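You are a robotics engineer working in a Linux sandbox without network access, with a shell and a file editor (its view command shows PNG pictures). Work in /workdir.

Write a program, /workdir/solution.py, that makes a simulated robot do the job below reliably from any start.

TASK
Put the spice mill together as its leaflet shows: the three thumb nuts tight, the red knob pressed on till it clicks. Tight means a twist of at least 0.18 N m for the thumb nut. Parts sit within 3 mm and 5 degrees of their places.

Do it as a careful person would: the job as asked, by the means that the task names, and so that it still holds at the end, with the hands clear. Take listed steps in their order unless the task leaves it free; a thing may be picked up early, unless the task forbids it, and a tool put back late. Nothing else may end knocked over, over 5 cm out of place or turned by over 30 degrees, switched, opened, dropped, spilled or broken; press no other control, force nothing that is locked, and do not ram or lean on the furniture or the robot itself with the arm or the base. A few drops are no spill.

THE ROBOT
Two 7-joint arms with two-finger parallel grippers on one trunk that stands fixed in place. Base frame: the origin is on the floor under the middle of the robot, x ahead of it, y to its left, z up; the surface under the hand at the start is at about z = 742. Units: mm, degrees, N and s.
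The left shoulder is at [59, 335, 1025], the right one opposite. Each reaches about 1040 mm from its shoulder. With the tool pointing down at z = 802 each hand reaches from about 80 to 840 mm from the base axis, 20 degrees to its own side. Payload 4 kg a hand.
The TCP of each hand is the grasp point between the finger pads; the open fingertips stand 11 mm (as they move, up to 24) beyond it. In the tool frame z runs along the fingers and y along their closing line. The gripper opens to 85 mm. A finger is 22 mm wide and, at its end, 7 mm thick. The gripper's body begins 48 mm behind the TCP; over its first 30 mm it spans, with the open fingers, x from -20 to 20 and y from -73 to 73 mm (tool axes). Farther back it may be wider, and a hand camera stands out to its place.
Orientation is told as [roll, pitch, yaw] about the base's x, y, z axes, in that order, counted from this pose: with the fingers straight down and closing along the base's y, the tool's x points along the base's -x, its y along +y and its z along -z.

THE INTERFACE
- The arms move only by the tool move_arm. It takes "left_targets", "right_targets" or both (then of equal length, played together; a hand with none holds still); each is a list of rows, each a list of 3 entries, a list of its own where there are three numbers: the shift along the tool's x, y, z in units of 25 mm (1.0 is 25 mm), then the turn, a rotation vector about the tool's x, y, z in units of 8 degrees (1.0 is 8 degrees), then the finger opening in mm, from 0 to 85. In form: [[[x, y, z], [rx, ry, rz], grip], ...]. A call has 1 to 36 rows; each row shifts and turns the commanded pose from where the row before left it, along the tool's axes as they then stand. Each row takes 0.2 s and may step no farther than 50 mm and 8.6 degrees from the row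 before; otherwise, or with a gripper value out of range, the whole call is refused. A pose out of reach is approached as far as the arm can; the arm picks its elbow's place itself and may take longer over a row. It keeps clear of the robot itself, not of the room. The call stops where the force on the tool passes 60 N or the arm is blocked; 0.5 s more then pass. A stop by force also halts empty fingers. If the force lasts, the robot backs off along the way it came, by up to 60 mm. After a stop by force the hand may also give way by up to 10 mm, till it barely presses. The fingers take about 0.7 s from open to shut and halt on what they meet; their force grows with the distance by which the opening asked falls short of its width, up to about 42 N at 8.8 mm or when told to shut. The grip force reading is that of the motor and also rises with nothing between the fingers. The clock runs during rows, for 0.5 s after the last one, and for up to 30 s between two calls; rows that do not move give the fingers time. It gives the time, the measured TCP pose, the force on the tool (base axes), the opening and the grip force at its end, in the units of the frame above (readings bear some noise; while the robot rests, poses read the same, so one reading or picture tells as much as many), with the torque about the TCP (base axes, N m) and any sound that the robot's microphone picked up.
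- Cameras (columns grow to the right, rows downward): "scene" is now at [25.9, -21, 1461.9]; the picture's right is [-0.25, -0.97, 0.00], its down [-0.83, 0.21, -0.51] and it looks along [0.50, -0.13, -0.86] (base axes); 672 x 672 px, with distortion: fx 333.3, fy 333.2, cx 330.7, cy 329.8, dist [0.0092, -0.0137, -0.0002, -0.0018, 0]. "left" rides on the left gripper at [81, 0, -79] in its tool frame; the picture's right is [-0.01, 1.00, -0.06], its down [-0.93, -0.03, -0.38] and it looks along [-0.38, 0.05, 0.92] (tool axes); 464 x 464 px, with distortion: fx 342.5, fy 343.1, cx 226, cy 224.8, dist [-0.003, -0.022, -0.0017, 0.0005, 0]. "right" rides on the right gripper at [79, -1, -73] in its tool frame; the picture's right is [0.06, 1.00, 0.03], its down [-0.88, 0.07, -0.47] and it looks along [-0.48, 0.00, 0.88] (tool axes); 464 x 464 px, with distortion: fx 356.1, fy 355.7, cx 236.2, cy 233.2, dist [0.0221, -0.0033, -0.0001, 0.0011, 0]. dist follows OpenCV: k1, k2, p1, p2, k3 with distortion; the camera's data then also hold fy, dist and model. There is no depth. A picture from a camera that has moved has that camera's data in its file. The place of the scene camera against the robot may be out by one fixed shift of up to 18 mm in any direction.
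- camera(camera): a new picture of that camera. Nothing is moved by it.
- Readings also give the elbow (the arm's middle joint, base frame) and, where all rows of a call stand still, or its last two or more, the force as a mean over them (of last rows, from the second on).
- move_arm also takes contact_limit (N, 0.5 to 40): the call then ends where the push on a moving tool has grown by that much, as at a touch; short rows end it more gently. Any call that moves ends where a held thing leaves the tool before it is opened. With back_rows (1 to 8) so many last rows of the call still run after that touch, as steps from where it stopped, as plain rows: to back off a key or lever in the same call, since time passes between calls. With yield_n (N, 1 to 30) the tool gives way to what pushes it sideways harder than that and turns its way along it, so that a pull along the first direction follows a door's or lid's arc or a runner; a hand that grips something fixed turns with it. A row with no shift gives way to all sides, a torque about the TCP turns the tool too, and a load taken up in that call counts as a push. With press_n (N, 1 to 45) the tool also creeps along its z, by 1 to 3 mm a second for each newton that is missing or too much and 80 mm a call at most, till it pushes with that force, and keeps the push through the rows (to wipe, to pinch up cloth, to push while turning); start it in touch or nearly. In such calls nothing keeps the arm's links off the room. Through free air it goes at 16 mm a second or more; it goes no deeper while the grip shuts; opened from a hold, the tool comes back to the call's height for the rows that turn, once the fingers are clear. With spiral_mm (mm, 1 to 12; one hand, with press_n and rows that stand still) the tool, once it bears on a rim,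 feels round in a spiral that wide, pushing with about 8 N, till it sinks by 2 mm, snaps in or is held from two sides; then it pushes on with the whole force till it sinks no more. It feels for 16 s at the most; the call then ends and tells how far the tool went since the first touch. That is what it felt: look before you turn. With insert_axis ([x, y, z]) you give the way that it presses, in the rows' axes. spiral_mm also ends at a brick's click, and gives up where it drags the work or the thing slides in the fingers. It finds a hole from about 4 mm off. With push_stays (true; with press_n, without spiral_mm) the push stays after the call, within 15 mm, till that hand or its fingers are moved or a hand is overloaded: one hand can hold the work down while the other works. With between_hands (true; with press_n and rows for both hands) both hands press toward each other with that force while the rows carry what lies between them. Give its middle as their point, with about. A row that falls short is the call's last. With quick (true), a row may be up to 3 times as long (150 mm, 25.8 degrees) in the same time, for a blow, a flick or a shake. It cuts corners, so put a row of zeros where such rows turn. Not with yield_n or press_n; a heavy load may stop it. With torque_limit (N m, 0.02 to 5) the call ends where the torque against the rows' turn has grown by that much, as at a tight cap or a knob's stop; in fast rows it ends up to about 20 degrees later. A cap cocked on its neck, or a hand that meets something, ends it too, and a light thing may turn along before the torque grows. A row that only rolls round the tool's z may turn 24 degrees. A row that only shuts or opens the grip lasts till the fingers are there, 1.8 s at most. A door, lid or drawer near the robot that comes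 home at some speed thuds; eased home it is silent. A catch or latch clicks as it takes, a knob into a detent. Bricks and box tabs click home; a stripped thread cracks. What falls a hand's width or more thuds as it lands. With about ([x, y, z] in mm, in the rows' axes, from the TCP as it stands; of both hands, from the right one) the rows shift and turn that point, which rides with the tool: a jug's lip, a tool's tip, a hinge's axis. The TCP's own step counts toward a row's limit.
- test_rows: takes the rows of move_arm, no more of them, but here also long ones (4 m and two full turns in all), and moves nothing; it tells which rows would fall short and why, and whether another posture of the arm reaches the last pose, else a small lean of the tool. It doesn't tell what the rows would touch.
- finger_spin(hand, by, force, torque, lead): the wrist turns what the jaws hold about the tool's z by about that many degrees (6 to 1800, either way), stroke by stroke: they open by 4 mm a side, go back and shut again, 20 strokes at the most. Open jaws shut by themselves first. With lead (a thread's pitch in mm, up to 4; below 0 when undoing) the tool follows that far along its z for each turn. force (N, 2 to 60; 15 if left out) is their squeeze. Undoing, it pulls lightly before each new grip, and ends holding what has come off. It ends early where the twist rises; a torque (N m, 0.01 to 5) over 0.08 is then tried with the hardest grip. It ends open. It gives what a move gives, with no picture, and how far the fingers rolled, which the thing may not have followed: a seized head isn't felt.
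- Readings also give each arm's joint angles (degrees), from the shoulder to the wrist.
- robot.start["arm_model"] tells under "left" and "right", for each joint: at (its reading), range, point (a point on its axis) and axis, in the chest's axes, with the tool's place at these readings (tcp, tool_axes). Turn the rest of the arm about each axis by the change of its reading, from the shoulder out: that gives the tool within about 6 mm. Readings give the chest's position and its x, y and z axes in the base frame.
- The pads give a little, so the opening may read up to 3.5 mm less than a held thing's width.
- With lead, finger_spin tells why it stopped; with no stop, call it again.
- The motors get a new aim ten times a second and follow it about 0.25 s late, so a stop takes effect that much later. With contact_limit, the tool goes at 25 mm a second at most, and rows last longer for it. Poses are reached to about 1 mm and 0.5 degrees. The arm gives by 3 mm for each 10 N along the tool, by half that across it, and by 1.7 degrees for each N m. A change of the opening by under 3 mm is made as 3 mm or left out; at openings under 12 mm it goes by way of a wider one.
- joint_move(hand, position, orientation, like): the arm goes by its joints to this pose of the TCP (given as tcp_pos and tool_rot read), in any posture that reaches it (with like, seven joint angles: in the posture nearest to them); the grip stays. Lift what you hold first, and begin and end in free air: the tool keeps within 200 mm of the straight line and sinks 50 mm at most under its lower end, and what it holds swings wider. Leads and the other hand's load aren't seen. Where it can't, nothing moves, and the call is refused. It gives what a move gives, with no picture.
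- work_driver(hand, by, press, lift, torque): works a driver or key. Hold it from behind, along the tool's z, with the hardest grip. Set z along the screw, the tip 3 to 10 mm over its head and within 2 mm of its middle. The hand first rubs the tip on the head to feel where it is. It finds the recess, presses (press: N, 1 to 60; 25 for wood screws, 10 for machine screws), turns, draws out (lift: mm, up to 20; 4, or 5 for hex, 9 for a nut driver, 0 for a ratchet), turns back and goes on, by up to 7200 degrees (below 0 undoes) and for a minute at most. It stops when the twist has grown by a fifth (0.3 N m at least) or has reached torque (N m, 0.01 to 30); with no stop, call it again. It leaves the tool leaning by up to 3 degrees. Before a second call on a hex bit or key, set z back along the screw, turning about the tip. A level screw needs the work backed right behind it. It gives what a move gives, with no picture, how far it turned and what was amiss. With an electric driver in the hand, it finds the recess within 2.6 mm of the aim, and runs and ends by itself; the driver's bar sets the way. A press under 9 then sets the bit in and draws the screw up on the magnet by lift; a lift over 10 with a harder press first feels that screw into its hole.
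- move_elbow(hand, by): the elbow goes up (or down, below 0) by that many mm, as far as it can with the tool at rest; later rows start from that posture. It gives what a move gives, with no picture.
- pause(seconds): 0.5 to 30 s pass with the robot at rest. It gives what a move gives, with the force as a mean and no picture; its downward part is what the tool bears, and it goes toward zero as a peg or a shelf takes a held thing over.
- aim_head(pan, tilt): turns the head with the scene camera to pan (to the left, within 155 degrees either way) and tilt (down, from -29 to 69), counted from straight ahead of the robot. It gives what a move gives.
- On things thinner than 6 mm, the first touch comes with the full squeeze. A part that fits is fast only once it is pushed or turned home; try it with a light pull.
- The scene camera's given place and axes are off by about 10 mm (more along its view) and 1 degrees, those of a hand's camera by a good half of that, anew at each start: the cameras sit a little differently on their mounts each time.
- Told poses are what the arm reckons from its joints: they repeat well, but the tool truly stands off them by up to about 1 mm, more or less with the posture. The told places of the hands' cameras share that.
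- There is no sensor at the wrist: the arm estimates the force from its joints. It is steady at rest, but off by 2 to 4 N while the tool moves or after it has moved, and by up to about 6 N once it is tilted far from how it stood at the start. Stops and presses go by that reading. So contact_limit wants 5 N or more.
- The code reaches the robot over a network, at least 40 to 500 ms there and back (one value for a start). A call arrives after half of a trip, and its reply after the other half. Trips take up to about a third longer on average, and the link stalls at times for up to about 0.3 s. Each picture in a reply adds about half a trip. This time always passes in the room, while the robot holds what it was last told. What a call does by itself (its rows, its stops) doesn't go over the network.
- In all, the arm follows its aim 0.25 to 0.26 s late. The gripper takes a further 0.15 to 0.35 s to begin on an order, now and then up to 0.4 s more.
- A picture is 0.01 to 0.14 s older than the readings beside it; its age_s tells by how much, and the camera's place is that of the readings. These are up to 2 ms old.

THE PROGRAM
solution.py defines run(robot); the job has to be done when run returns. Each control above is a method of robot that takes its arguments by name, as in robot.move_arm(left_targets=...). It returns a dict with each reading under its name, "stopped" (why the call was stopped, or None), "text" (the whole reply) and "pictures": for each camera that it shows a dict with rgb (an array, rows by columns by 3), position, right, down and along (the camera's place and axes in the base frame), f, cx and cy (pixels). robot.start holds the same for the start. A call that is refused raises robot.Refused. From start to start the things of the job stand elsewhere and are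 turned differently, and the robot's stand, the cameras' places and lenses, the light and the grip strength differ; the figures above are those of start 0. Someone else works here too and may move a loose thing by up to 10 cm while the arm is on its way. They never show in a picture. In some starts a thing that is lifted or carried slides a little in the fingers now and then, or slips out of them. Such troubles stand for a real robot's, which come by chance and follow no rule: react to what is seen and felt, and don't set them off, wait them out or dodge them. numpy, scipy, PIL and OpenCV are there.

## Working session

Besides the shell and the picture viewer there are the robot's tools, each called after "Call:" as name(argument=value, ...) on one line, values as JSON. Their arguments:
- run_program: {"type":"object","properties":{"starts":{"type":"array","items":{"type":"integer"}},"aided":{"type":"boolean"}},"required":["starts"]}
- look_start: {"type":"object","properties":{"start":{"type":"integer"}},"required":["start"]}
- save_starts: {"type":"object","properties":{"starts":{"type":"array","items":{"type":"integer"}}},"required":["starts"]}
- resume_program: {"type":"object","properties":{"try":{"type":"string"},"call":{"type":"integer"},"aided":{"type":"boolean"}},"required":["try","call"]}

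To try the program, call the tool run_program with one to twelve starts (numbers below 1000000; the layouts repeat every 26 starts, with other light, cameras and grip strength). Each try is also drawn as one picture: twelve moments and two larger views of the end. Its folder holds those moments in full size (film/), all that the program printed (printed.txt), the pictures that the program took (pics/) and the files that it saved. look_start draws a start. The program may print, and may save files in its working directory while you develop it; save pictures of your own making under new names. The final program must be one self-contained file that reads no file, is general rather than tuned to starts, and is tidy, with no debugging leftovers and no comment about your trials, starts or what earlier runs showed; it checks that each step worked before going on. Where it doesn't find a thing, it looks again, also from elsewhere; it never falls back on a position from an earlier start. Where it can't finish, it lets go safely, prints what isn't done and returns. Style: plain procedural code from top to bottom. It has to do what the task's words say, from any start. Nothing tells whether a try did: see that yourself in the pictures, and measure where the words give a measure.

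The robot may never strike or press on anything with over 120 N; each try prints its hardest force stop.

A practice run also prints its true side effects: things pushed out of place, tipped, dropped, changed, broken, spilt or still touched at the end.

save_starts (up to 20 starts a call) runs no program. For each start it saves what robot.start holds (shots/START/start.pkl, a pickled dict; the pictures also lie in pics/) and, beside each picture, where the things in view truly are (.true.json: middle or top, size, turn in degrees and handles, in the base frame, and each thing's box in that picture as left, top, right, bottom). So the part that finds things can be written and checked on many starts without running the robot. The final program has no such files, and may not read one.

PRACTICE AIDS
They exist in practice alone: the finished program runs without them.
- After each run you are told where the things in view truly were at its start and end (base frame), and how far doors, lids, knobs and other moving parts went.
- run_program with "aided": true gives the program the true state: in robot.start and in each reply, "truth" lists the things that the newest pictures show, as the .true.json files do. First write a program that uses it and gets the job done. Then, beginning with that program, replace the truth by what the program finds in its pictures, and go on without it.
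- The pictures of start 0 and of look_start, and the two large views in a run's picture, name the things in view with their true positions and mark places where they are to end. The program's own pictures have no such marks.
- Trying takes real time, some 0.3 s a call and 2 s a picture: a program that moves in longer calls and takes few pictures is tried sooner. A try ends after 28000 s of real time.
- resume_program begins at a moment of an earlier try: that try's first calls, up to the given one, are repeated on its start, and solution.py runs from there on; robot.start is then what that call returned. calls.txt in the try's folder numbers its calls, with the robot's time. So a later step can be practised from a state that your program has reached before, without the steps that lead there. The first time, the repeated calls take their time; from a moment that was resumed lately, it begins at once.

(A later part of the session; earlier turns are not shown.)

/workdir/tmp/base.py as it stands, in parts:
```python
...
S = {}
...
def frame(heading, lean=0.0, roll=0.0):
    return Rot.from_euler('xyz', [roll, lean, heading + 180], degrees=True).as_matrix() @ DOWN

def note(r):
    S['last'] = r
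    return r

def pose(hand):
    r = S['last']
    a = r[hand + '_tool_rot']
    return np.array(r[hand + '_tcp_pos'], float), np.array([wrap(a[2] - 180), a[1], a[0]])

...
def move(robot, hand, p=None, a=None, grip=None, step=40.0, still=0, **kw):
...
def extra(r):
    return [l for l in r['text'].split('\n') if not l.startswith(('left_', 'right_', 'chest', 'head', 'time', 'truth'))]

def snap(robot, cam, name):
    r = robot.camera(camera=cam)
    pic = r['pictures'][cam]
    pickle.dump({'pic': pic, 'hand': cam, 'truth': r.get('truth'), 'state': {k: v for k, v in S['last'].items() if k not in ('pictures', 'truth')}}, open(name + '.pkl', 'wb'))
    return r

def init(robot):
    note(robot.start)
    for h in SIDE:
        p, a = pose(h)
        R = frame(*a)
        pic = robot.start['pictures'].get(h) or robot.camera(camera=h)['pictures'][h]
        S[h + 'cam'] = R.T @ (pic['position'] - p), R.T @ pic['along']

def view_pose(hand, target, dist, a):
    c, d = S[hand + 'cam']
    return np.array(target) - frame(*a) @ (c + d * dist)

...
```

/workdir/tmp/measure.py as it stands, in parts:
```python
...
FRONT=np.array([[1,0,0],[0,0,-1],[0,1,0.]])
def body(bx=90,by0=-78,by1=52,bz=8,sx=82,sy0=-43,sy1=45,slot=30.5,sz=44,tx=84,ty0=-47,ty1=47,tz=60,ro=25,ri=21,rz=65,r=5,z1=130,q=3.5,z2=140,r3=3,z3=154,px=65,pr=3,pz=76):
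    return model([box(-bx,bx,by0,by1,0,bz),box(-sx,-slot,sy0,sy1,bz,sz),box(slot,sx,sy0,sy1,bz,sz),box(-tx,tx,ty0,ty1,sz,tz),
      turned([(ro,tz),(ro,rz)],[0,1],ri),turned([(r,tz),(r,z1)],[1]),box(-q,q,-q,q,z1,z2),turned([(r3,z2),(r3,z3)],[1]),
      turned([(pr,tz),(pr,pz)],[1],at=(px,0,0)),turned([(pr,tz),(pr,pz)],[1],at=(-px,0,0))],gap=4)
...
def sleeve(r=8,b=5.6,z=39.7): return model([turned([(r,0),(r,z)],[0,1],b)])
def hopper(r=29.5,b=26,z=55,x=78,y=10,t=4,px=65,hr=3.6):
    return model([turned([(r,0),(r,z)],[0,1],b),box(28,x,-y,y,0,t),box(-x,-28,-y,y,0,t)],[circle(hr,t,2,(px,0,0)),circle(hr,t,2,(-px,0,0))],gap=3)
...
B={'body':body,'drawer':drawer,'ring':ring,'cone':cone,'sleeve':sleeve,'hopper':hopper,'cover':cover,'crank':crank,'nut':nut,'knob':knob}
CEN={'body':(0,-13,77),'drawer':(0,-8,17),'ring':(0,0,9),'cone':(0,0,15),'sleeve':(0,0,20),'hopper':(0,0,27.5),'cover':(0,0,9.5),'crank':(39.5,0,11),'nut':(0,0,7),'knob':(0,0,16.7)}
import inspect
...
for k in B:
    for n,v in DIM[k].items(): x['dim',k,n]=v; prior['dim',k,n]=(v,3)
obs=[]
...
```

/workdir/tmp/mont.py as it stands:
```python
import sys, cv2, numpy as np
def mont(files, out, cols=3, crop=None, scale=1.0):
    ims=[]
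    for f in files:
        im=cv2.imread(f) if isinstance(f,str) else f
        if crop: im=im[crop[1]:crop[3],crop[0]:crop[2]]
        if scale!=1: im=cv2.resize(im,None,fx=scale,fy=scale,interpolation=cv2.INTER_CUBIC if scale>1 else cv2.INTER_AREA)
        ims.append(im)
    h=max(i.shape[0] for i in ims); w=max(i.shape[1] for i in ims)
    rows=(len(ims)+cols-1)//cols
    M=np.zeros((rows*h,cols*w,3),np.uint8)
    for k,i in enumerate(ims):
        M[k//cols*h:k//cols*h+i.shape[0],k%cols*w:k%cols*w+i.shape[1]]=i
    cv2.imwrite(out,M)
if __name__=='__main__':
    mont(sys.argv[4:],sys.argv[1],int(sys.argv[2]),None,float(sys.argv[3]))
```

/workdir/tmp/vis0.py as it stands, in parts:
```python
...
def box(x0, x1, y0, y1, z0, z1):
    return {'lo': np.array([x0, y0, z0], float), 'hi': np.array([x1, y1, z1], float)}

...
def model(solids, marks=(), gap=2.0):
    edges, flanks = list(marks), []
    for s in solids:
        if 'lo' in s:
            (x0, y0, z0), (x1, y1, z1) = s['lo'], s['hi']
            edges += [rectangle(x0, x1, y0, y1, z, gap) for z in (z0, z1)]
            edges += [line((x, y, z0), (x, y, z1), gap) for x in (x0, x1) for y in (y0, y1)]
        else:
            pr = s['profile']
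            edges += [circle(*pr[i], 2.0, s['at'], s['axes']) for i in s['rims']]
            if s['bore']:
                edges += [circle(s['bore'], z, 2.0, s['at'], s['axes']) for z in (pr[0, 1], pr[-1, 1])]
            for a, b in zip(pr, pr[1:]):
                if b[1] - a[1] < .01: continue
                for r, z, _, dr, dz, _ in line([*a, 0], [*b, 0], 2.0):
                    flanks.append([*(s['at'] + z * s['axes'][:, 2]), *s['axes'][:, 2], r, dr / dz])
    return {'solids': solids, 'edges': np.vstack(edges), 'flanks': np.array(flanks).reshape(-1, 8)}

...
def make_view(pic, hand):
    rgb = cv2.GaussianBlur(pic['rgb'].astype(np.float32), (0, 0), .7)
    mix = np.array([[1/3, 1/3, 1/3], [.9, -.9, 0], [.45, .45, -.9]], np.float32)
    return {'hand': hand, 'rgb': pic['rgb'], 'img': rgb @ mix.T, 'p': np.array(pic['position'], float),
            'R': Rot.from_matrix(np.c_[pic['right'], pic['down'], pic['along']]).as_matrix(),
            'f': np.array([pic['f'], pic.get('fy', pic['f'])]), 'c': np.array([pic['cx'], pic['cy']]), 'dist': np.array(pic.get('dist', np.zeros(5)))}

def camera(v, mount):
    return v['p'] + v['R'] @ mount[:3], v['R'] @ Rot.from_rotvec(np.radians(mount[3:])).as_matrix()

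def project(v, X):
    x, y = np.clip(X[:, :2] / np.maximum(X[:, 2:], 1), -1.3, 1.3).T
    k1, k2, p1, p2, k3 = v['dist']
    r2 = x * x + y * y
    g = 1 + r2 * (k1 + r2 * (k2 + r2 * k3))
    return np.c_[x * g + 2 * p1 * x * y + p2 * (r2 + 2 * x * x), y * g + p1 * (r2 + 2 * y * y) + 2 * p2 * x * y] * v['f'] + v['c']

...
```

```bash
cd /workdir; sed -i 's/if b\[1\] - a\[1\] < .01: continue/if b[1] == a[1]: continue/' tmp/vis0.py; sed -i "s/prior\['dim',k,n\]=(v,3)/prior['dim',k,n]=(v,1)/" tmp/measure.py; export OMP_NUM_THREADS=1; time python3 tmp/measure.py runs/006_start2 runs/006_start11
```

```text
20 4.325683027505875
16 2.8528298884630203
12 1.9557752143591642
10 1.5850840657949448
8 1.3677883446216583
8 1.3150395303964615
8 0.8963360041379929
6 0.6601926684379578
6 0.601466741412878
5 0.5417032819241285
5 0.5278616417199373
4 0.48268759809434414
4 0.4720377093181014
3 0.4413261115550995
3 0.43064434081315994
3 0.4243600033223629
2 0.39728766307234764
2 0.3949476182460785
body bx=89.81, by0=-75.05, by1=54.52, bz=6.67, sx=82.60, sy0=-43.08, sy1=47.49, slot=30.12, sz=44.04, tx=84.60, ty0=-49.65, ty1=49.50, tz=61.13, ro=24.86, ri=21.24, rz=66.97, r=4.94, z1=131.25, q=3.24, z2=140.61, r3=2.72, z3=152.82, px=67.15, pr=2.01, pz=78.42
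drawer x=28.48, y=40.61, z=33.21, ix=25.66, iy=37.67, kr=7.65, k0=7.00, k1=15.60, kz=17.56
ring r=19.80, b=15.86, z=17.72
cone r=13.38, z0=4.97, r1=9.04, z1=18.54, z=29.69, b=5.19
sleeve r=7.85, b=5.69, z=39.17
hopper r=29.28, b=26.16, z=54.61, x=77.63, y=10.89, t=4.41, px=66.87, hr=3.67
cover r=29.47, z0=8.15, z1=8.17, r1=13.98, z2=8.98, z=18.33, b=8.39
crank h=10.78, z=9.37, y=6.58, t=7.30, x=89.49, px=80.29, pr=2.71, pz=20.98, q=4.07
nut r=12.66, z0=4.25, z1=12.56, r1=12.08, z=13.39, b=3.17
knob r0=9.35, r1=8.58, z1=9.15, r2=12.01, z2=17.42, r3=12.93, z3=25.30, r4=10.39, z4=29.56, r5=8.79, z=32.00, b=3.98
runs/006_start2 106.46314101573776 731.0742054569062 [array([ 0.82, -2.88,  3.61, -0.12, -0.2 ,  0.52]), array([ 0.02, -1.68,  1.3 ,  0.63,  0.2 , -0.58])]
   ('nut', (516.0, -84.0, 738.0)) [-1.59 -4.52 -0.01]
   ('drawer', (616.0, 307.0, 749.0)) [-0.01 -0.29 -0.18]
   ('nut', (640.0, -93.0, 738.0)) [ 0.01  0.14 -0.02]
   ('body', (484.0, 118.0, 813.0)) [ 0.35 -3.1   0.05]
   ('knob', (714.0, 322.0, 743.0)) [ 0.58 -0.04 -3.14 -0.61  0.08]
   ('crank', (732.0, 198.0, 742.0)) [ 0.33 -0.43 -0.32]
   ('cover', (706.0, -36.0, 741.0)) [3.43 5.07 0.02]
   ('nut', (607.0, -59.0, 738.0)) [-0.55 -0.23 -0.04]
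   ('cone', (653.0, 95.0, 747.0)) [ 0.24 -0.5   0.01]
   ('hopper', (567.0, -223.0, 760.0)) [-0.73 -0.41  1.49]
   ('ring', (753.0, -245.0, 740.0)) [ 0.2  -0.08 -0.53]
runs/006_start11 102.591457988876 738.3969304892628 [array([ 2.26, -2.38, -2.48, -0.63, -0.4 ,  0.04]), array([-1.39, -2.96,  4.81,  0.33, -0.01, -0.1 ])]
   ('crank', (450.0, -208.0, 749.0)) [-0.24  0.75 -0.51]
   ('cone', (632.0, 107.0, 753.0)) [-0.74  0.29  0.04]
   ('cover', (721.0, 120.0, 748.0)) [-0.76 -0.18 -0.24]
   ('sleeve', (690.0, 174.0, 758.0)) [0.   0.39 0.01]
   ('body', (583.0, -21.0, 817.0)) [ 0.18  3.23 -0.04]
   ('nut', (740.0, 38.0, 745.0)) [-0.72 -0.01  0.01]
   ('drawer', (422.0, 75.0, 755.0)) [-0.85  0.34 -0.21]
   ('knob', (579.0, 222.0, 750.0)) [-0.69  0.49 -0.75 -0.73  0.22]
   ('ring', (632.0, 294.0, 747.0)) [-0.85 -0.26  0.46]
   ('hopper', (678.0, -278.0, 766.0)) [-0.73  0.52 -0.25]
   ('nut', (506.0, -149.0, 745.0)) [0.27 0.38 0.15]
real	0m13.141s
user	0m12.923s
sys	0m0.269s
```

View /workdir/tmp/fit_body.png

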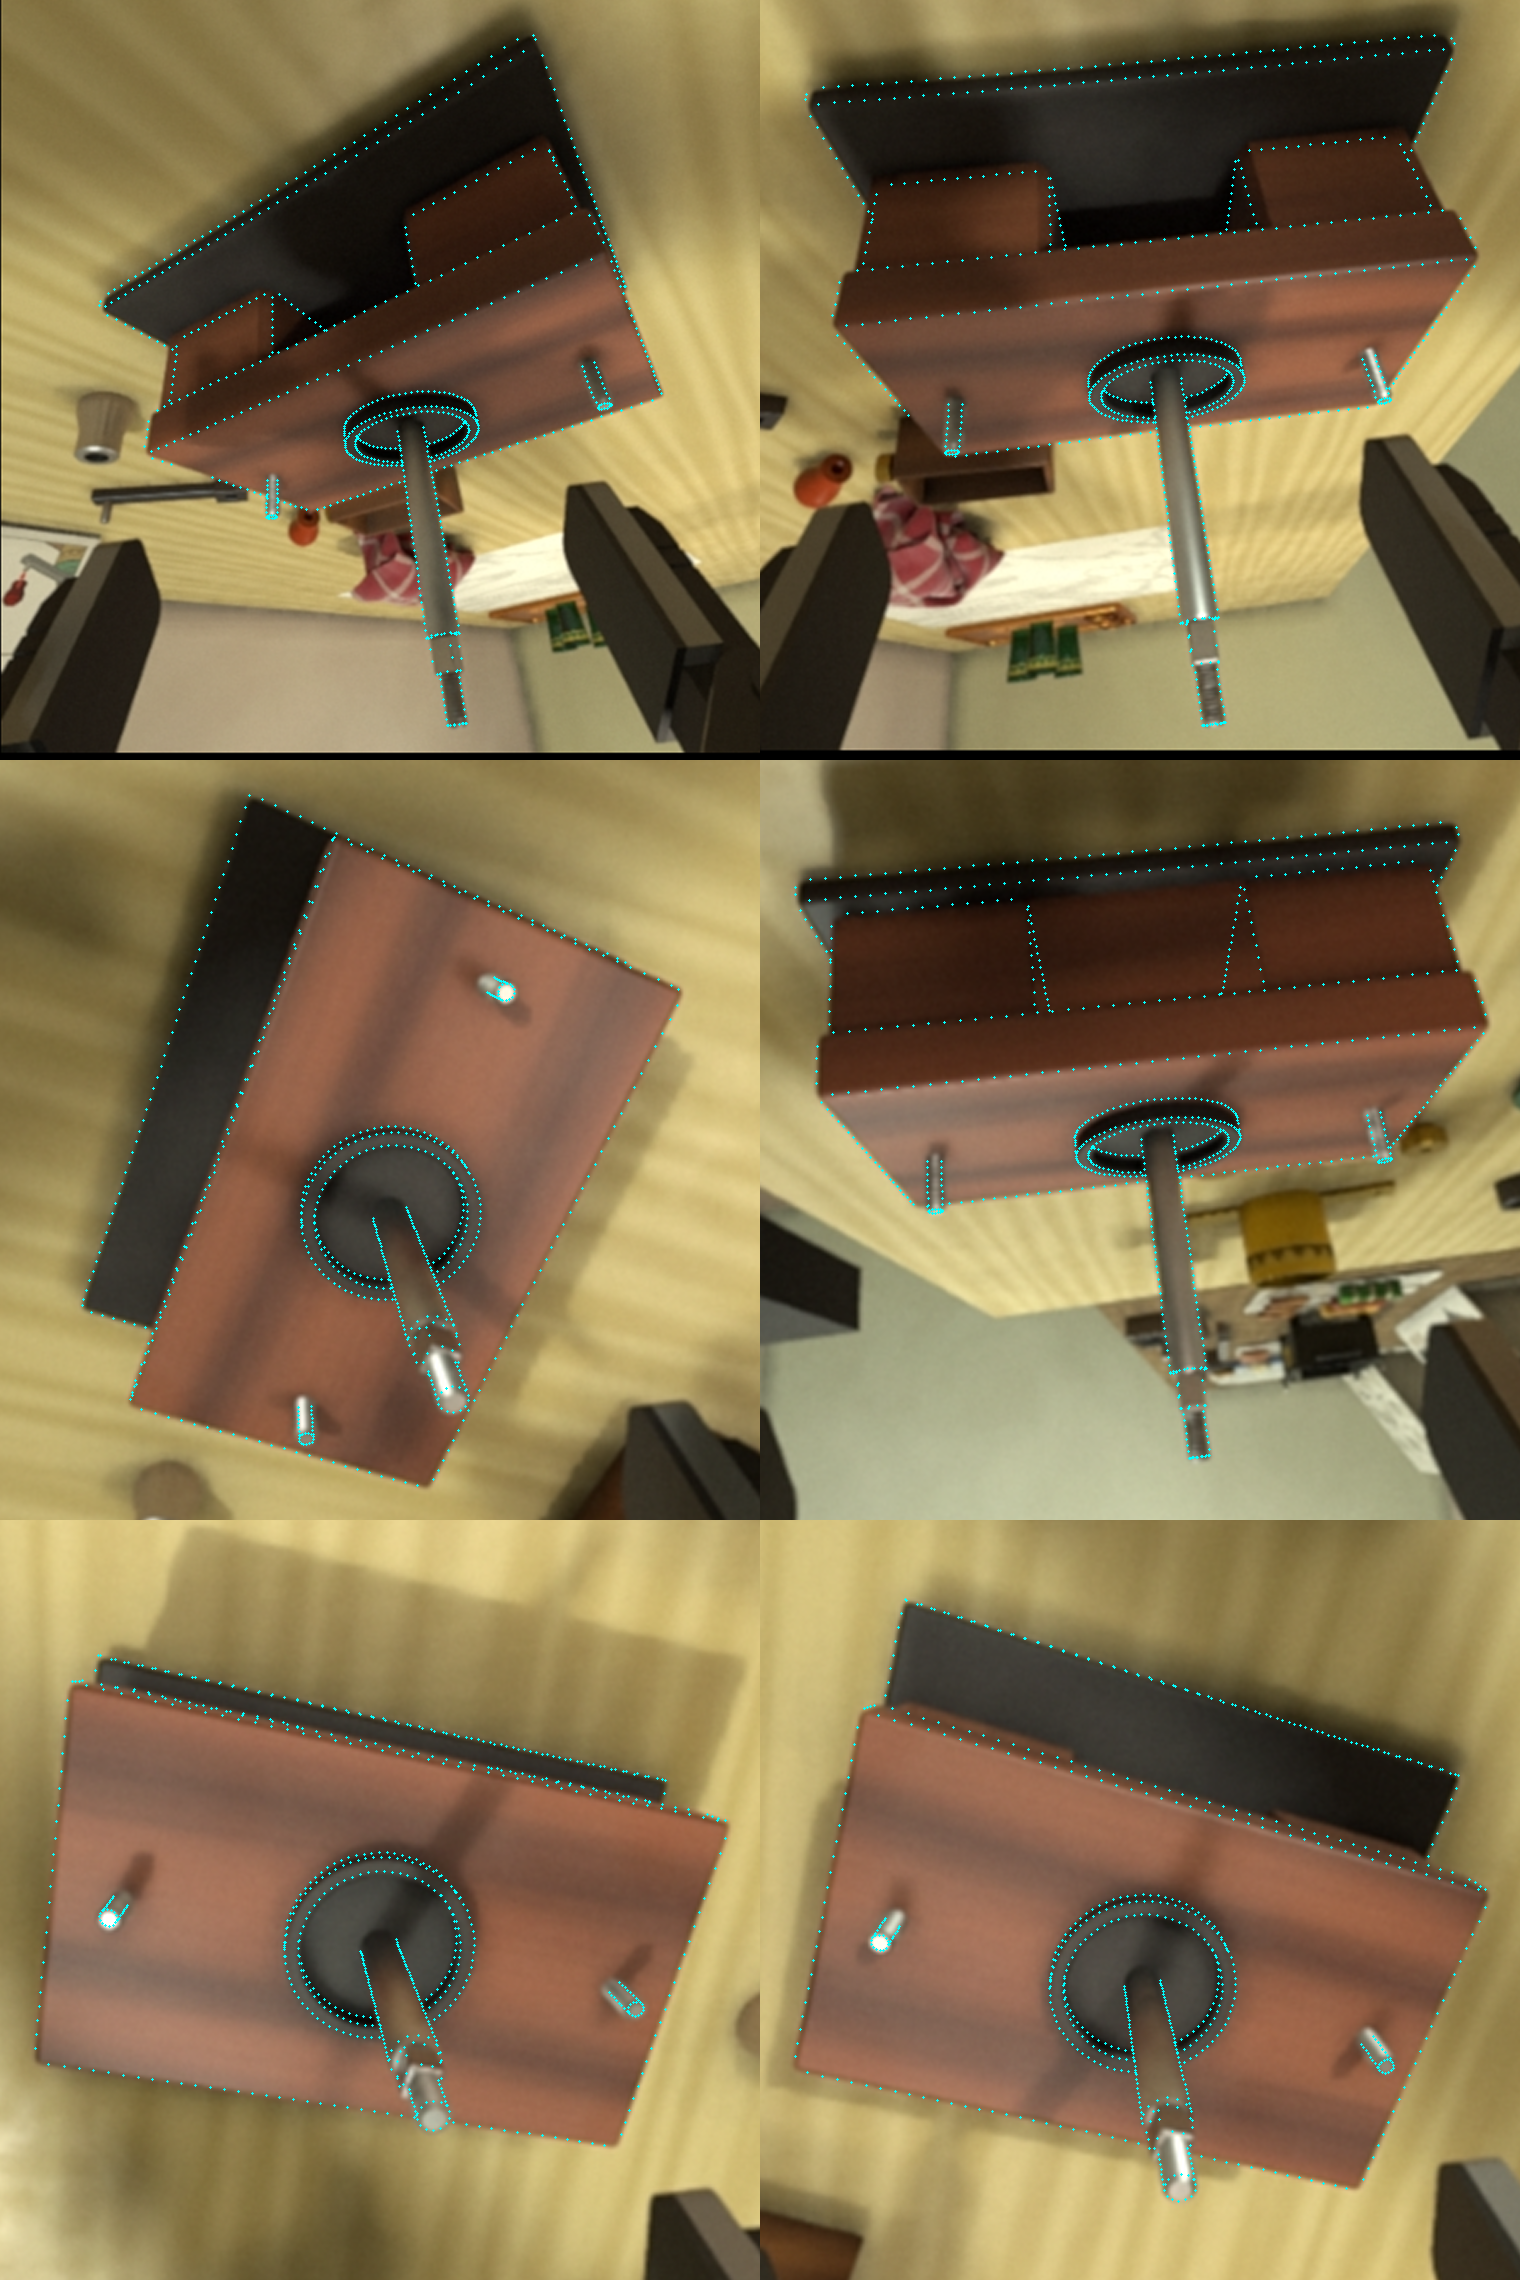

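```bash
cd /workdir; python3 - <<'E'
import re
s=open('tmp/measure.py').read()
s=s.replace("bx=90,by0=-78,by1=52,bz=8,sx=82,sy0=-43,sy1=45,slot=30.5,sz=44,tx=84,ty0=-47,ty1=47,tz=60,ro=25,ri=21,rz=65,r=5,z1=130,q=3.5,z2=140,r3=3,z3=154,px=65,pr=3,pz=76","bx=90,by0=-75,by1=55,bz=7.5,sx=82.5,sy0=-47.5,sy1=47.5,slot=31,sz=44,tx=85,ty0=-50,ty1=50,tz=61,ro=25,ri=21.2,rz=67,r=5,z1=131.3,q=3.4,z2=140.6,r3=3,z3=153.5,px=67,pr=3,pz=78.5")
s=s.replace("box(-tx,tx,ty0,ty1,sz,tz),","box(-tx,tx,ty0,ty1,sz,tz),box(-slot,slot,36,sy1,bz,sz),").replace("(0,-13,77)","(0,-10,77)").replace("px=65,hr","px=67,hr").replace("y=10,t=4,","y=11,t=4.5,")
open('tmp/measure.py','w').write(s)
E
export OMP_NUM_THREADS=1; time python3 tmp/measure.py runs/006_start2 runs/006_start11 | grep -v '^[0-9]'
```

```text
body bx=89.75, by0=-74.94, by1=54.51, bz=7.16, sx=82.72, sy0=-47.54, sy1=47.56, slot=30.57, sz=43.93, tx=84.63, ty0=-49.62, ty1=49.61, tz=61.16, ro=24.85, ri=21.23, rz=67.10, r=4.94, z1=131.31, q=3.25, z2=140.73, r3=2.72, z3=152.84, px=67.19, pr=2.01, pz=78.48
drawer x=28.49, y=40.61, z=33.22, ix=25.68, iy=37.65, kr=7.64, k0=7.00, k1=15.57, kz=17.59
ring r=19.77, b=15.86, z=17.77
cone r=13.37, z0=5.02, r1=9.04, z1=18.59, z=29.71, b=5.19
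sleeve r=7.85, b=5.64, z=39.17
hopper r=29.24, b=26.22, z=54.76, x=77.69, y=10.79, t=4.72, px=66.90, hr=3.71
cover r=29.47, z0=8.19, z1=8.20, r1=13.99, z2=9.01, z=18.37, b=8.38
crank h=10.78, z=9.36, y=6.58, t=7.32, x=89.52, px=80.34, pr=2.70, pz=21.01, q=4.07
nut r=12.63, z0=4.31, z1=12.63, r1=12.08, z=13.48, b=3.16
knob r0=9.36, r1=8.58, z1=9.13, r2=12.00, z2=17.36, r3=12.93, z3=25.28, r4=10.39, z4=29.55, r5=8.80, z=32.00, b=4.03
runs/006_start2 106.45829798837512 731.2283414208391 [array([ 0.77, -2.88,  3.44, -0.14, -0.19,  0.51]), array([ 0.4 , -1.39,  2.69,  0.85,  0.06, -0.4 ])]
   ('cover', (706.0, -36.0, 741.0)) [ 3.26  4.93 -0.06]
   ('nut', (516.0, -84.0, 738.0)) [-1.5  -4.84 -0.02]
   ('nut', (640.0, -93.0, 738.0)) [ 0.05  0.13 -0.01]
   ('cone', (653.0, 95.0, 747.0)) [ 0.23 -0.52  0.01]
   ('body', (484.0, 118.0, 813.0)) [0.54 0.07 0.06]
   ('hopper', (567.0, -223.0, 760.0)) [-0.76 -0.41  1.75]
   ('nut', (607.0, -59.0, 738.0)) [ 0.01  0.35 -0.02]
   ('drawer', (616.0, 307.0, 749.0)) [ 0.   -0.26 -0.18]
   ('crank', (732.0, 198.0, 742.0)) [ 0.31 -0.4  -0.32]
   ('ring', (753.0, -245.0, 740.0)) [ 0.37 -0.01 -0.56]
   ('knob', (714.0, 322.0, 743.0)) [ 0.58 -0.01 -3.12 -0.63  0.07]
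runs/006_start11 102.59167320773449 738.346961627329 [array([ 2.26, -2.38, -2.46, -0.62, -0.4 ,  0.04]), array([-1.36, -3.02,  4.81,  0.31, -0.01, -0.09])]
   ('body', (583.0, -21.0, 817.0)) [-0.04  0.21 -0.06]
   ('drawer', (422.0, 75.0, 755.0)) [-0.85  0.36 -0.21]
   ('sleeve', (690.0, 174.0, 758.0)) [0.   0.38 0.01]
   ('cover', (721.0, 120.0, 748.0)) [-0.76 -0.18 -0.12]
   ('nut', (740.0, 38.0, 745.0)) [-0.77 -0.07  0.01]
   ('crank', (450.0, -208.0, 749.0)) [-0.23  0.76 -0.52]
   ('ring', (632.0, 294.0, 747.0)) [-0.84 -0.26  0.39]
   ('hopper', (678.0, -278.0, 766.0)) [-0.73  0.55 -0.25]
   ('knob', (579.0, 222.0, 750.0)) [-0.69  0.49 -0.74 -0.74  0.25]
   ('cone', (632.0, 107.0, 753.0)) [-0.75  0.27  0.06]
   ('nut', (506.0, -149.0, 745.0)) [0.26 0.39 0.12]
real	0m13.531s
user	0m13.337s
sys	0m0.252s
```

View /workdir/tmp/m1.png

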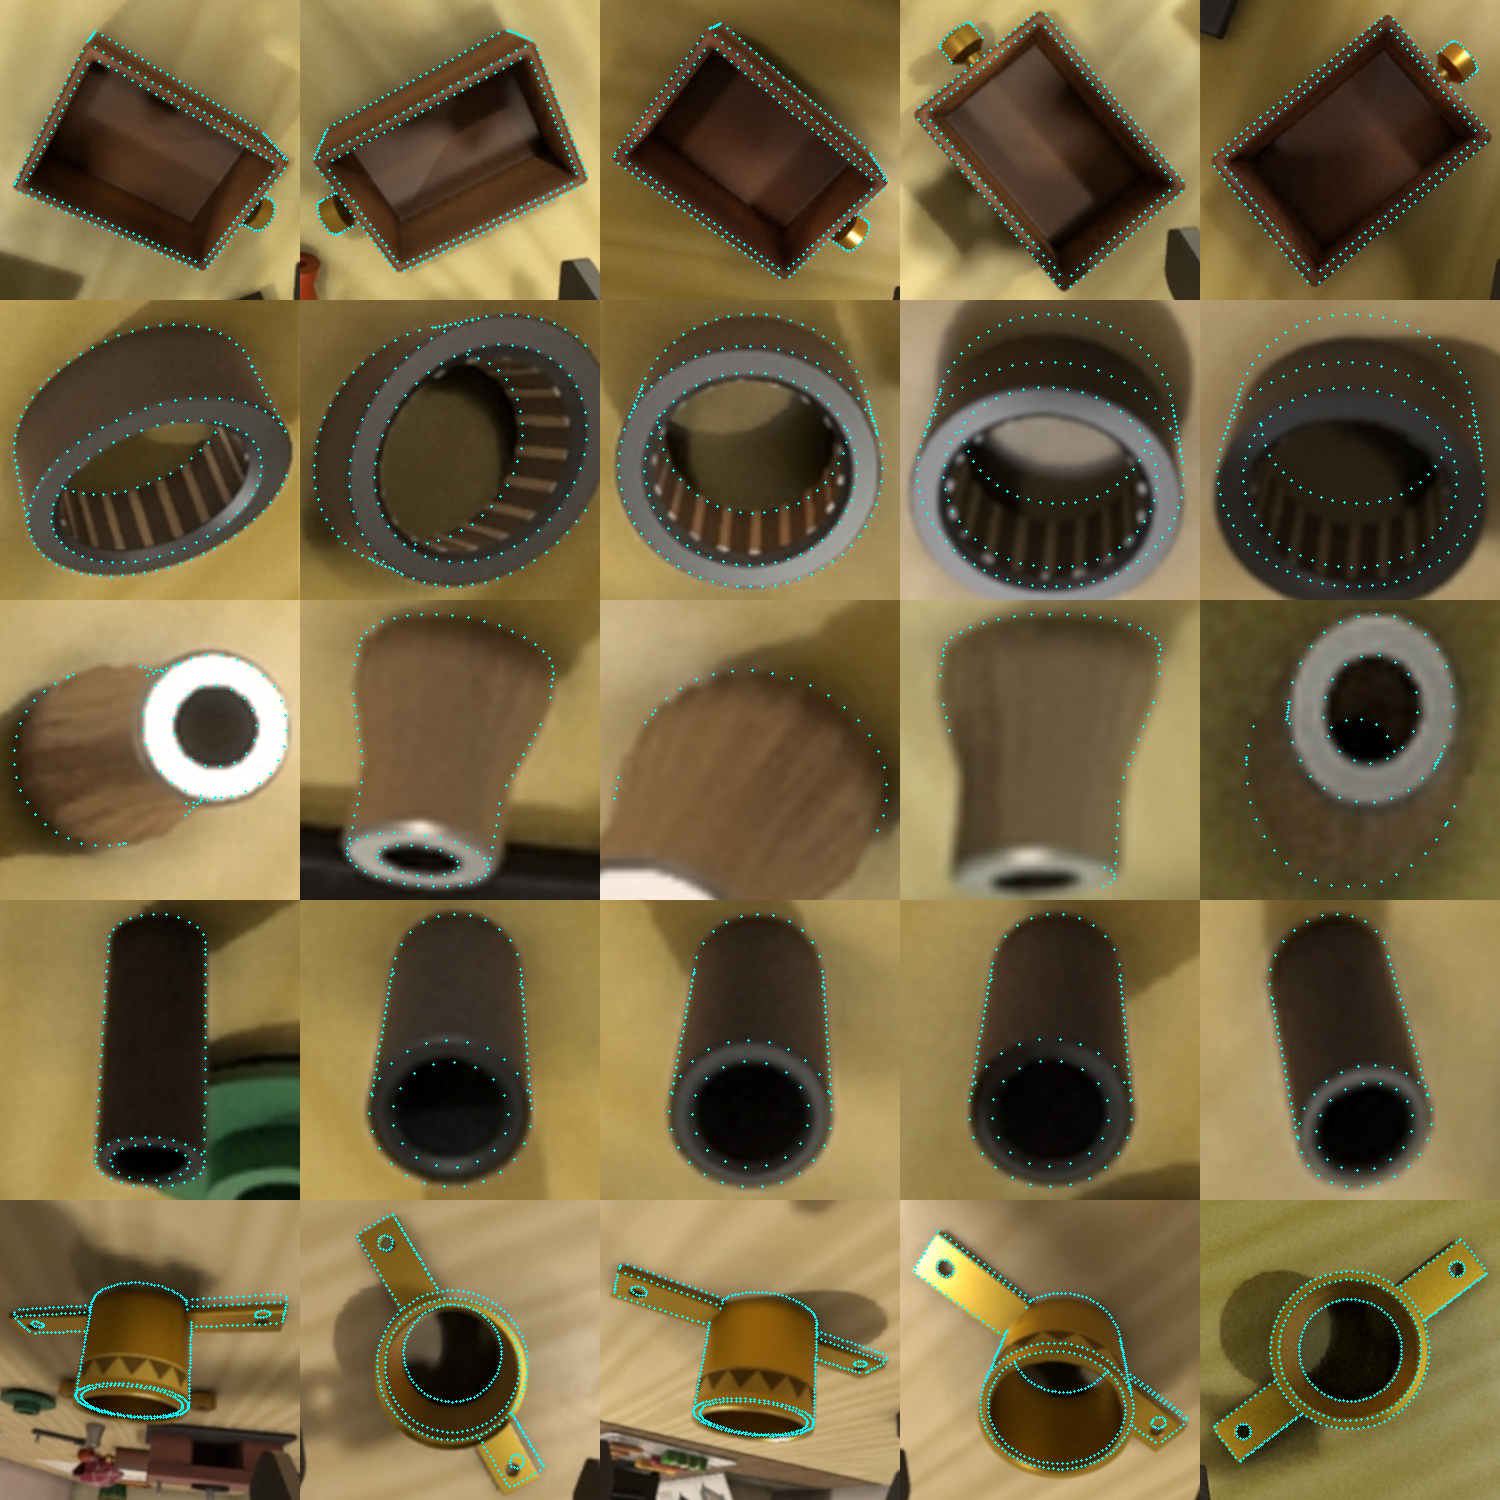

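View /workdir/tmp/m2.png

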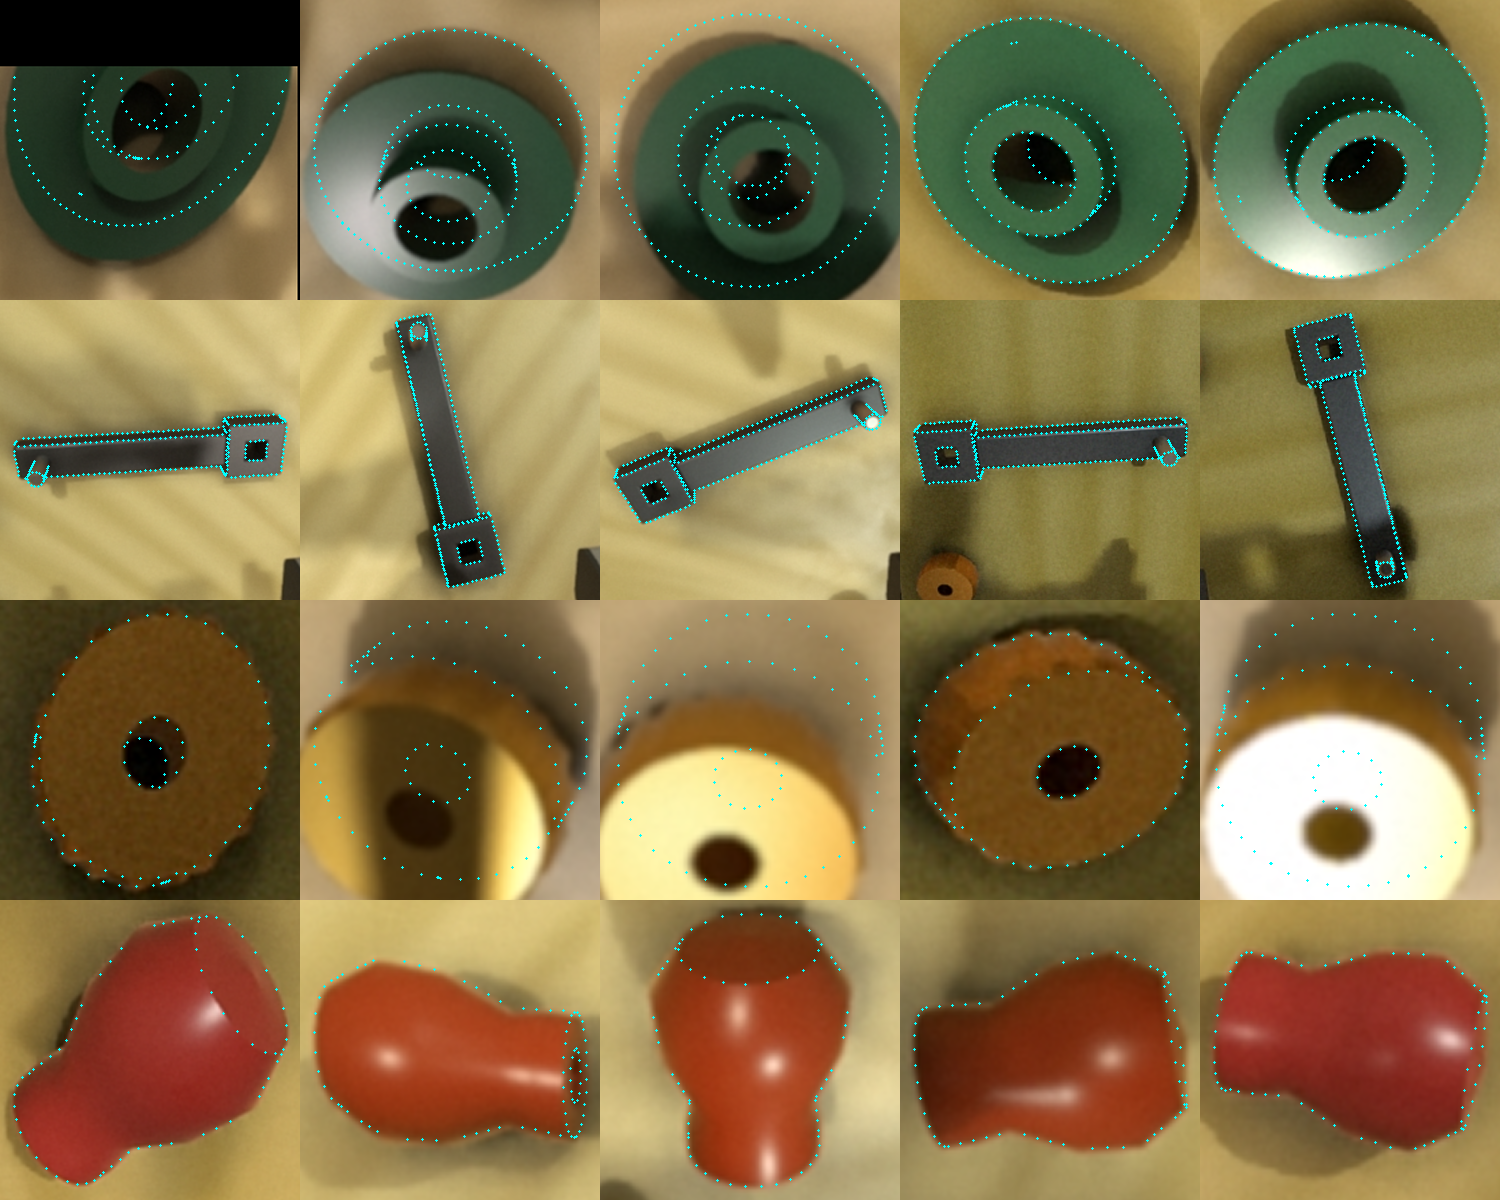

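```bash
cd /workdir; cat tmp/base.py > solution.py; cat >> solution.py <<'E'

def run(robot):
    init(robot)
    T = {t['name']: t for t in robot.start['truth']}
    b = T['spice mill body']
    z0 = b['foot_top_z'][0]
    move(robot, 'right', [400, -300, 1050], [-90, 0])
    move(robot, 'left', [450, 130, 960], [0], 26)
    a = [-90, -60, 0]
    move(robot, 'right', view_pose('right', [470, 130, 1020], 260, a), a, still=2)
    snap(robot, 'right', 'a')
    snap(robot, 'left', 'a2')
    move(robot, 'left', [470, 130, 960], [90], 26, still=2)
    snap(robot, 'right', 'b')
    move(robot, 'left', grip=75)
    snap(robot, 'right', 'c')
    move(robot, 'left', grip=0)
    snap(robot, 'right', 'd')
    move(robot, 'left', [380, 450, 1030], [0], 85)
    h = 'right'
    y = np.radians(b['yaw'])
    c = np.array(b['centre']) + 10 * np.array([-np.sin(y), np.cos(y), 0])
    a = [25, 28, 0]
    off = -12 * frame(*a)[:, 2]
    def rep(w):
        r = S['last']
        print(w, *pose(h), r[h + '_force'], r[h + '_torque'], r[h + '_opening'], r[h + '_joint angles'], extra(r))
    move(robot, h, off + [c[0], c[1], z0 + 200], a, 40)
    move(robot, h, off + [c[0], c[1], z0 + 95], a, 40, contact_limit=6)
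    snap(robot, h, 'e')
    rep('before')
    move(robot, h, grip=0); rep('shut')
    def rel(d, n, still=3):
        R = frame(*a)
        note(robot.move_arm(right_targets=[[(R.T @ d / n / 25).tolist(), [0, 0, 0], 0]] * n + [[[0, 0, 0], [0, 0, 0], 0]] * still))
        rep(d)
    for k in range(4):
        rel([0, 0, 3], 2, 6)
    for k in range(5):
        rel([-17, 0, 0], 4)
        r = robot.camera(camera=h); print(r['truth'][0])
    rel([0, 0, -12], 6)
    move(robot, h, grip=40); rep('open')
    S['rightaim'] = None
    move(robot, h, pose(h)[0] + [0, 0, 100])
E
```

```text
(no output)
```

Call:
run_program(starts=[0], aided=true)

```text
start 0: the program ran to its end; ended at 63 s after 33 calls; force stops 0; side effects: none; picture: runs/008_start0/film.png
truly, at the start (base frame, mm): spice mill body middle [662.0, -45.0, 816.0], turned -82.0 degrees; mill drawer middle [559.0, 178.0, 758.0], turned -6.0 degrees; grinding ring middle [470.0, -278.0, 751.0], turned -78.0 degrees; grinding cone middle [726.0, 165.0, 756.0], turned 158.0 degrees; brass hopper middle [776.0, 0.0, 768.0], turned 109.0 degrees; spindle sleeve middle [636.0, 95.0, 761.0], turned 107.0 degrees; hopper cover middle [461.0, -14.0, 751.0], turned -44.0 degrees; crank middle [586.0, -216.0, 753.0], turned -121.0 degrees; thumb nut middle [604.0, -301.0, 749.0], turned 150.0 degrees; thumb nut middle [500.0, -156.0, 749.0], turned -10.0 degrees; thumb nut middle [573.0, -377.0, 749.0], turned -157.0 degrees; crank knob middle [720.0, 119.0, 754.0], turned -111.0 degrees; red napkin middle [702.0, 405.0, 767.0], its own corners [[750.0, 496.0, 743.0], [680.0, 435.0, 742.0], [686.0, 292.0, 742.0], [756.0, 444.0, 742.0]], 17% lying open
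truly, at the end (base frame, mm): spice mill body middle [579.0, -43.0, 816.0], turned -82.0 degrees; mill drawer middle [559.0, 178.0, 758.0], turned -6.0 degrees; grinding ring middle [470.0, -278.0, 751.0], turned -78.0 degrees; grinding cone middle [726.0, 165.0, 756.0], turned 158.0 degrees; brass hopper middle [776.0, 0.0, 768.0], turned 109.0 degrees; spindle sleeve middle [636.0, 95.0, 761.0], turned 107.0 degrees; hopper cover middle [461.0, -14.0, 751.0], turned -44.0 degrees; crank middle [586.0, -216.0, 753.0], turned -121.0 degrees; thumb nut middle [604.0, -301.0, 749.0], turned 150.0 degrees; thumb nut middle [500.0, -156.0, 749.0], turned -10.0 degrees; thumb nut middle [573.0, -377.0, 749.0], turned -157.0 degrees; crank knob middle [720.0, 119.0, 754.0], turned -111.0 degrees; spice mill leaflet middle [926.0, -34.0, 879.0], turned -91.0 degrees; red napkin middle [702.0, 405.0, 767.0], its own corners [[750.0, 496.0, 743.0], [680.0, 435.0, 742.0], [686.0, 292.0, 742.0], [756.0, 444.0, 742.0]], 17% lying open
 ] [-1.6, -1.3, -15.6] [-0.03, -0.18, 0.12] 9.5 [20.7, 43.9, -7.2, 87.0, 12.5, 22.3, -10.0] ["right joints allow a turn about the tool's z of: [220.0, -230.0]"]
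[-17, 0, 0] [650.3 -46.1 859.2] [25.  27.3 -0.1] [-0.9, -0.8, -16.7] [-0.03, -0.14, -0.12] 9.5 [21.6, 41.5, -6.7, 90.0, 12.5, 21.8, -11.0] ["right joints allow a turn about the tool's z of: [220.0, -230.0]"]
{'name': 'spice mill body', 'centre': [645.0, -45.0, 828.0], 'size': [174.0, 126.0, 149.0], 'yaw': -82.0, 'tilt': 0, 'foot_top_z': [753.0, 902.0]}
[-17, 0, 0] [633.3 -45.9 859.4] [25.1 27.3  0. ] [-1.4, -0.9, -18.4] [0.21, -0.43, -0.07] 9.5 [23.0, 39.8, -5.7, 93.4, 12.6, 20.0, -12.2] ["right joints allow a turn about the tool's z of: [230.0, -230.0]"]
{'name': 'spice mill body', 'centre': [628.0, -45.0, 828.0], 'size': [174.0, 126.0, 149.0], 'yaw': -82.0, 'tilt': 0, 'foot_top_z': [754.0, 902.0]}
[-17, 0, 0] [616.4 -46.2 859.3] [25.1 27.4  0. ] [-1.4, -0.9, -16.6] [0.0, -0.27, 0.17] 9.5 [24.4, 38.3, -4.7, 96.7, 12.7, 18.2, -13.5] ["right joints allow a turn about the tool's z of: [230.0, -230.0]"]
{'name': 'spice mill body', 'centre': [611.0, -45.0, 828.0], 'size': [174.0, 126.0, 149.0], 'yaw': -82.0, 'tilt': 0, 'foot_top_z': [754.0, 902.0]}
[-17, 0, 0] [598.9 -45.7 859.6] [25.1 27.4  0. ] [-2.1, -0.8, -16.8] [0.02, -0.24, 0.07] 9.5 [26.2, 36.7, -3.4, 99.9, 12.9, 16.4, -14.9] ["right joints allow a turn about the tool's z of: [230.0, -240.0]"]
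{'name': 'spice mill body', 'centre': [594.0, -44.0, 828.0], 'size': [174.0, 126.0, 149.0], 'yaw': -82.0, 'tilt': 0, 'foot_top_z': [754.0, 903.0]}
[-17, 0, 0] [582.  -45.5 859.1] [25.  27.7  0. ] [-3.0, -0.5, -17.7] [-0.01, -0.38, -0.07] 9.5 [28.3, 35.3, -1.9, 103.2, 13.0, 14.3, -16.4] ["right joints allow a turn about the tool's z of: [230.0, -240.0]"]
{'name': 'spice mill body', 'centre': [577.0, -44.0, 828.0], 'size': [174.0, 126.0, 149.0], 'yaw': -82.0, 'tilt': 0, 'foot_top_z': [753.0, 903.0]}
[0, 0, -12] [582.1 -45.6 847.6] [25.  27.6  0. ] [-2.1, 0.5, -15.9] [-0.08, -0.05, 0.11] 9.5 [28.6, 36.5, -1.3, 103.6, 13.1, 12.7, -16.6] ["right joints allow a turn about the tool's z of: [230.0, -240.0]"]
  off right [666.8  -45.99 847.6 ] [-335.   28.    0.] [-85.1    0.29  -0.8 ] [ 0.  -0.2 -0.1] ["right joints allow a turn about the tool's z of: [230.0, -240.0]"]
open [581.7 -45.7 846.8] [25.  27.8 -0.1] [-1.4, -1.4, 1.2] [0.1, -0.19, 0.17] 40.0 [28.8, 36.5, -1.1, 104.0, 13.2, 12.1, -16.7] ["right joints allow a turn about the tool's z of: [230.0, -240.0]"]
```

```bash
cd /workdir; cat > tmp/handgrid.py <<'E'
import sys,glob; sys.path.insert(0,'/workdir/tmp')
from vis0 import *
from mont import mont
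out=[]
for n,ax in (('a',0),('b',1),('c',1),('d',1)):
    d=pickle.load(open(f'/workdir/runs/008_start0/{n}.pkl','rb')); v=make_view(d['pic'],'right')
    st=d['state']; p=np.array(st['left_tcp_pos']); R=Rot.from_euler('xyz',st['left_tool_rot'],degrees=True).as_matrix()@np.diag([-1,1,-1.])
    u,z=np.meshgrid(np.arange(-360,360)/3,np.arange(-600,120)/3)
    P=np.zeros((u.size,3)); P[:,ax]=u.ravel(); P[:,2]=z.ravel()
    uv=project(v,(P@R.T+p-v['p'])@v['R']).astype(np.float32).reshape(*u.shape,2)
    im=cv2.remap((255*(v['rgb'][:,:,::-1]/255.)**.55).astype(np.uint8),uv[...,0],uv[...,1],cv2.INTER_CUBIC)
    for k in range(0,720,60):
        im[k,::4]=(0,255,255); im[::4,k]=(0,255,255)
        cv2.putText(im,str(k//3-200),(0,k),0,.45,(0,0,255)); cv2.putText(im,str(k//3-120),(k,712),0,.45,(0,0,255))
    out.append(im)
mont(out,'/workdir/tmp/m1.png',2)
E
python3 tmp/handgrid.py
```

```text
(no output)
```

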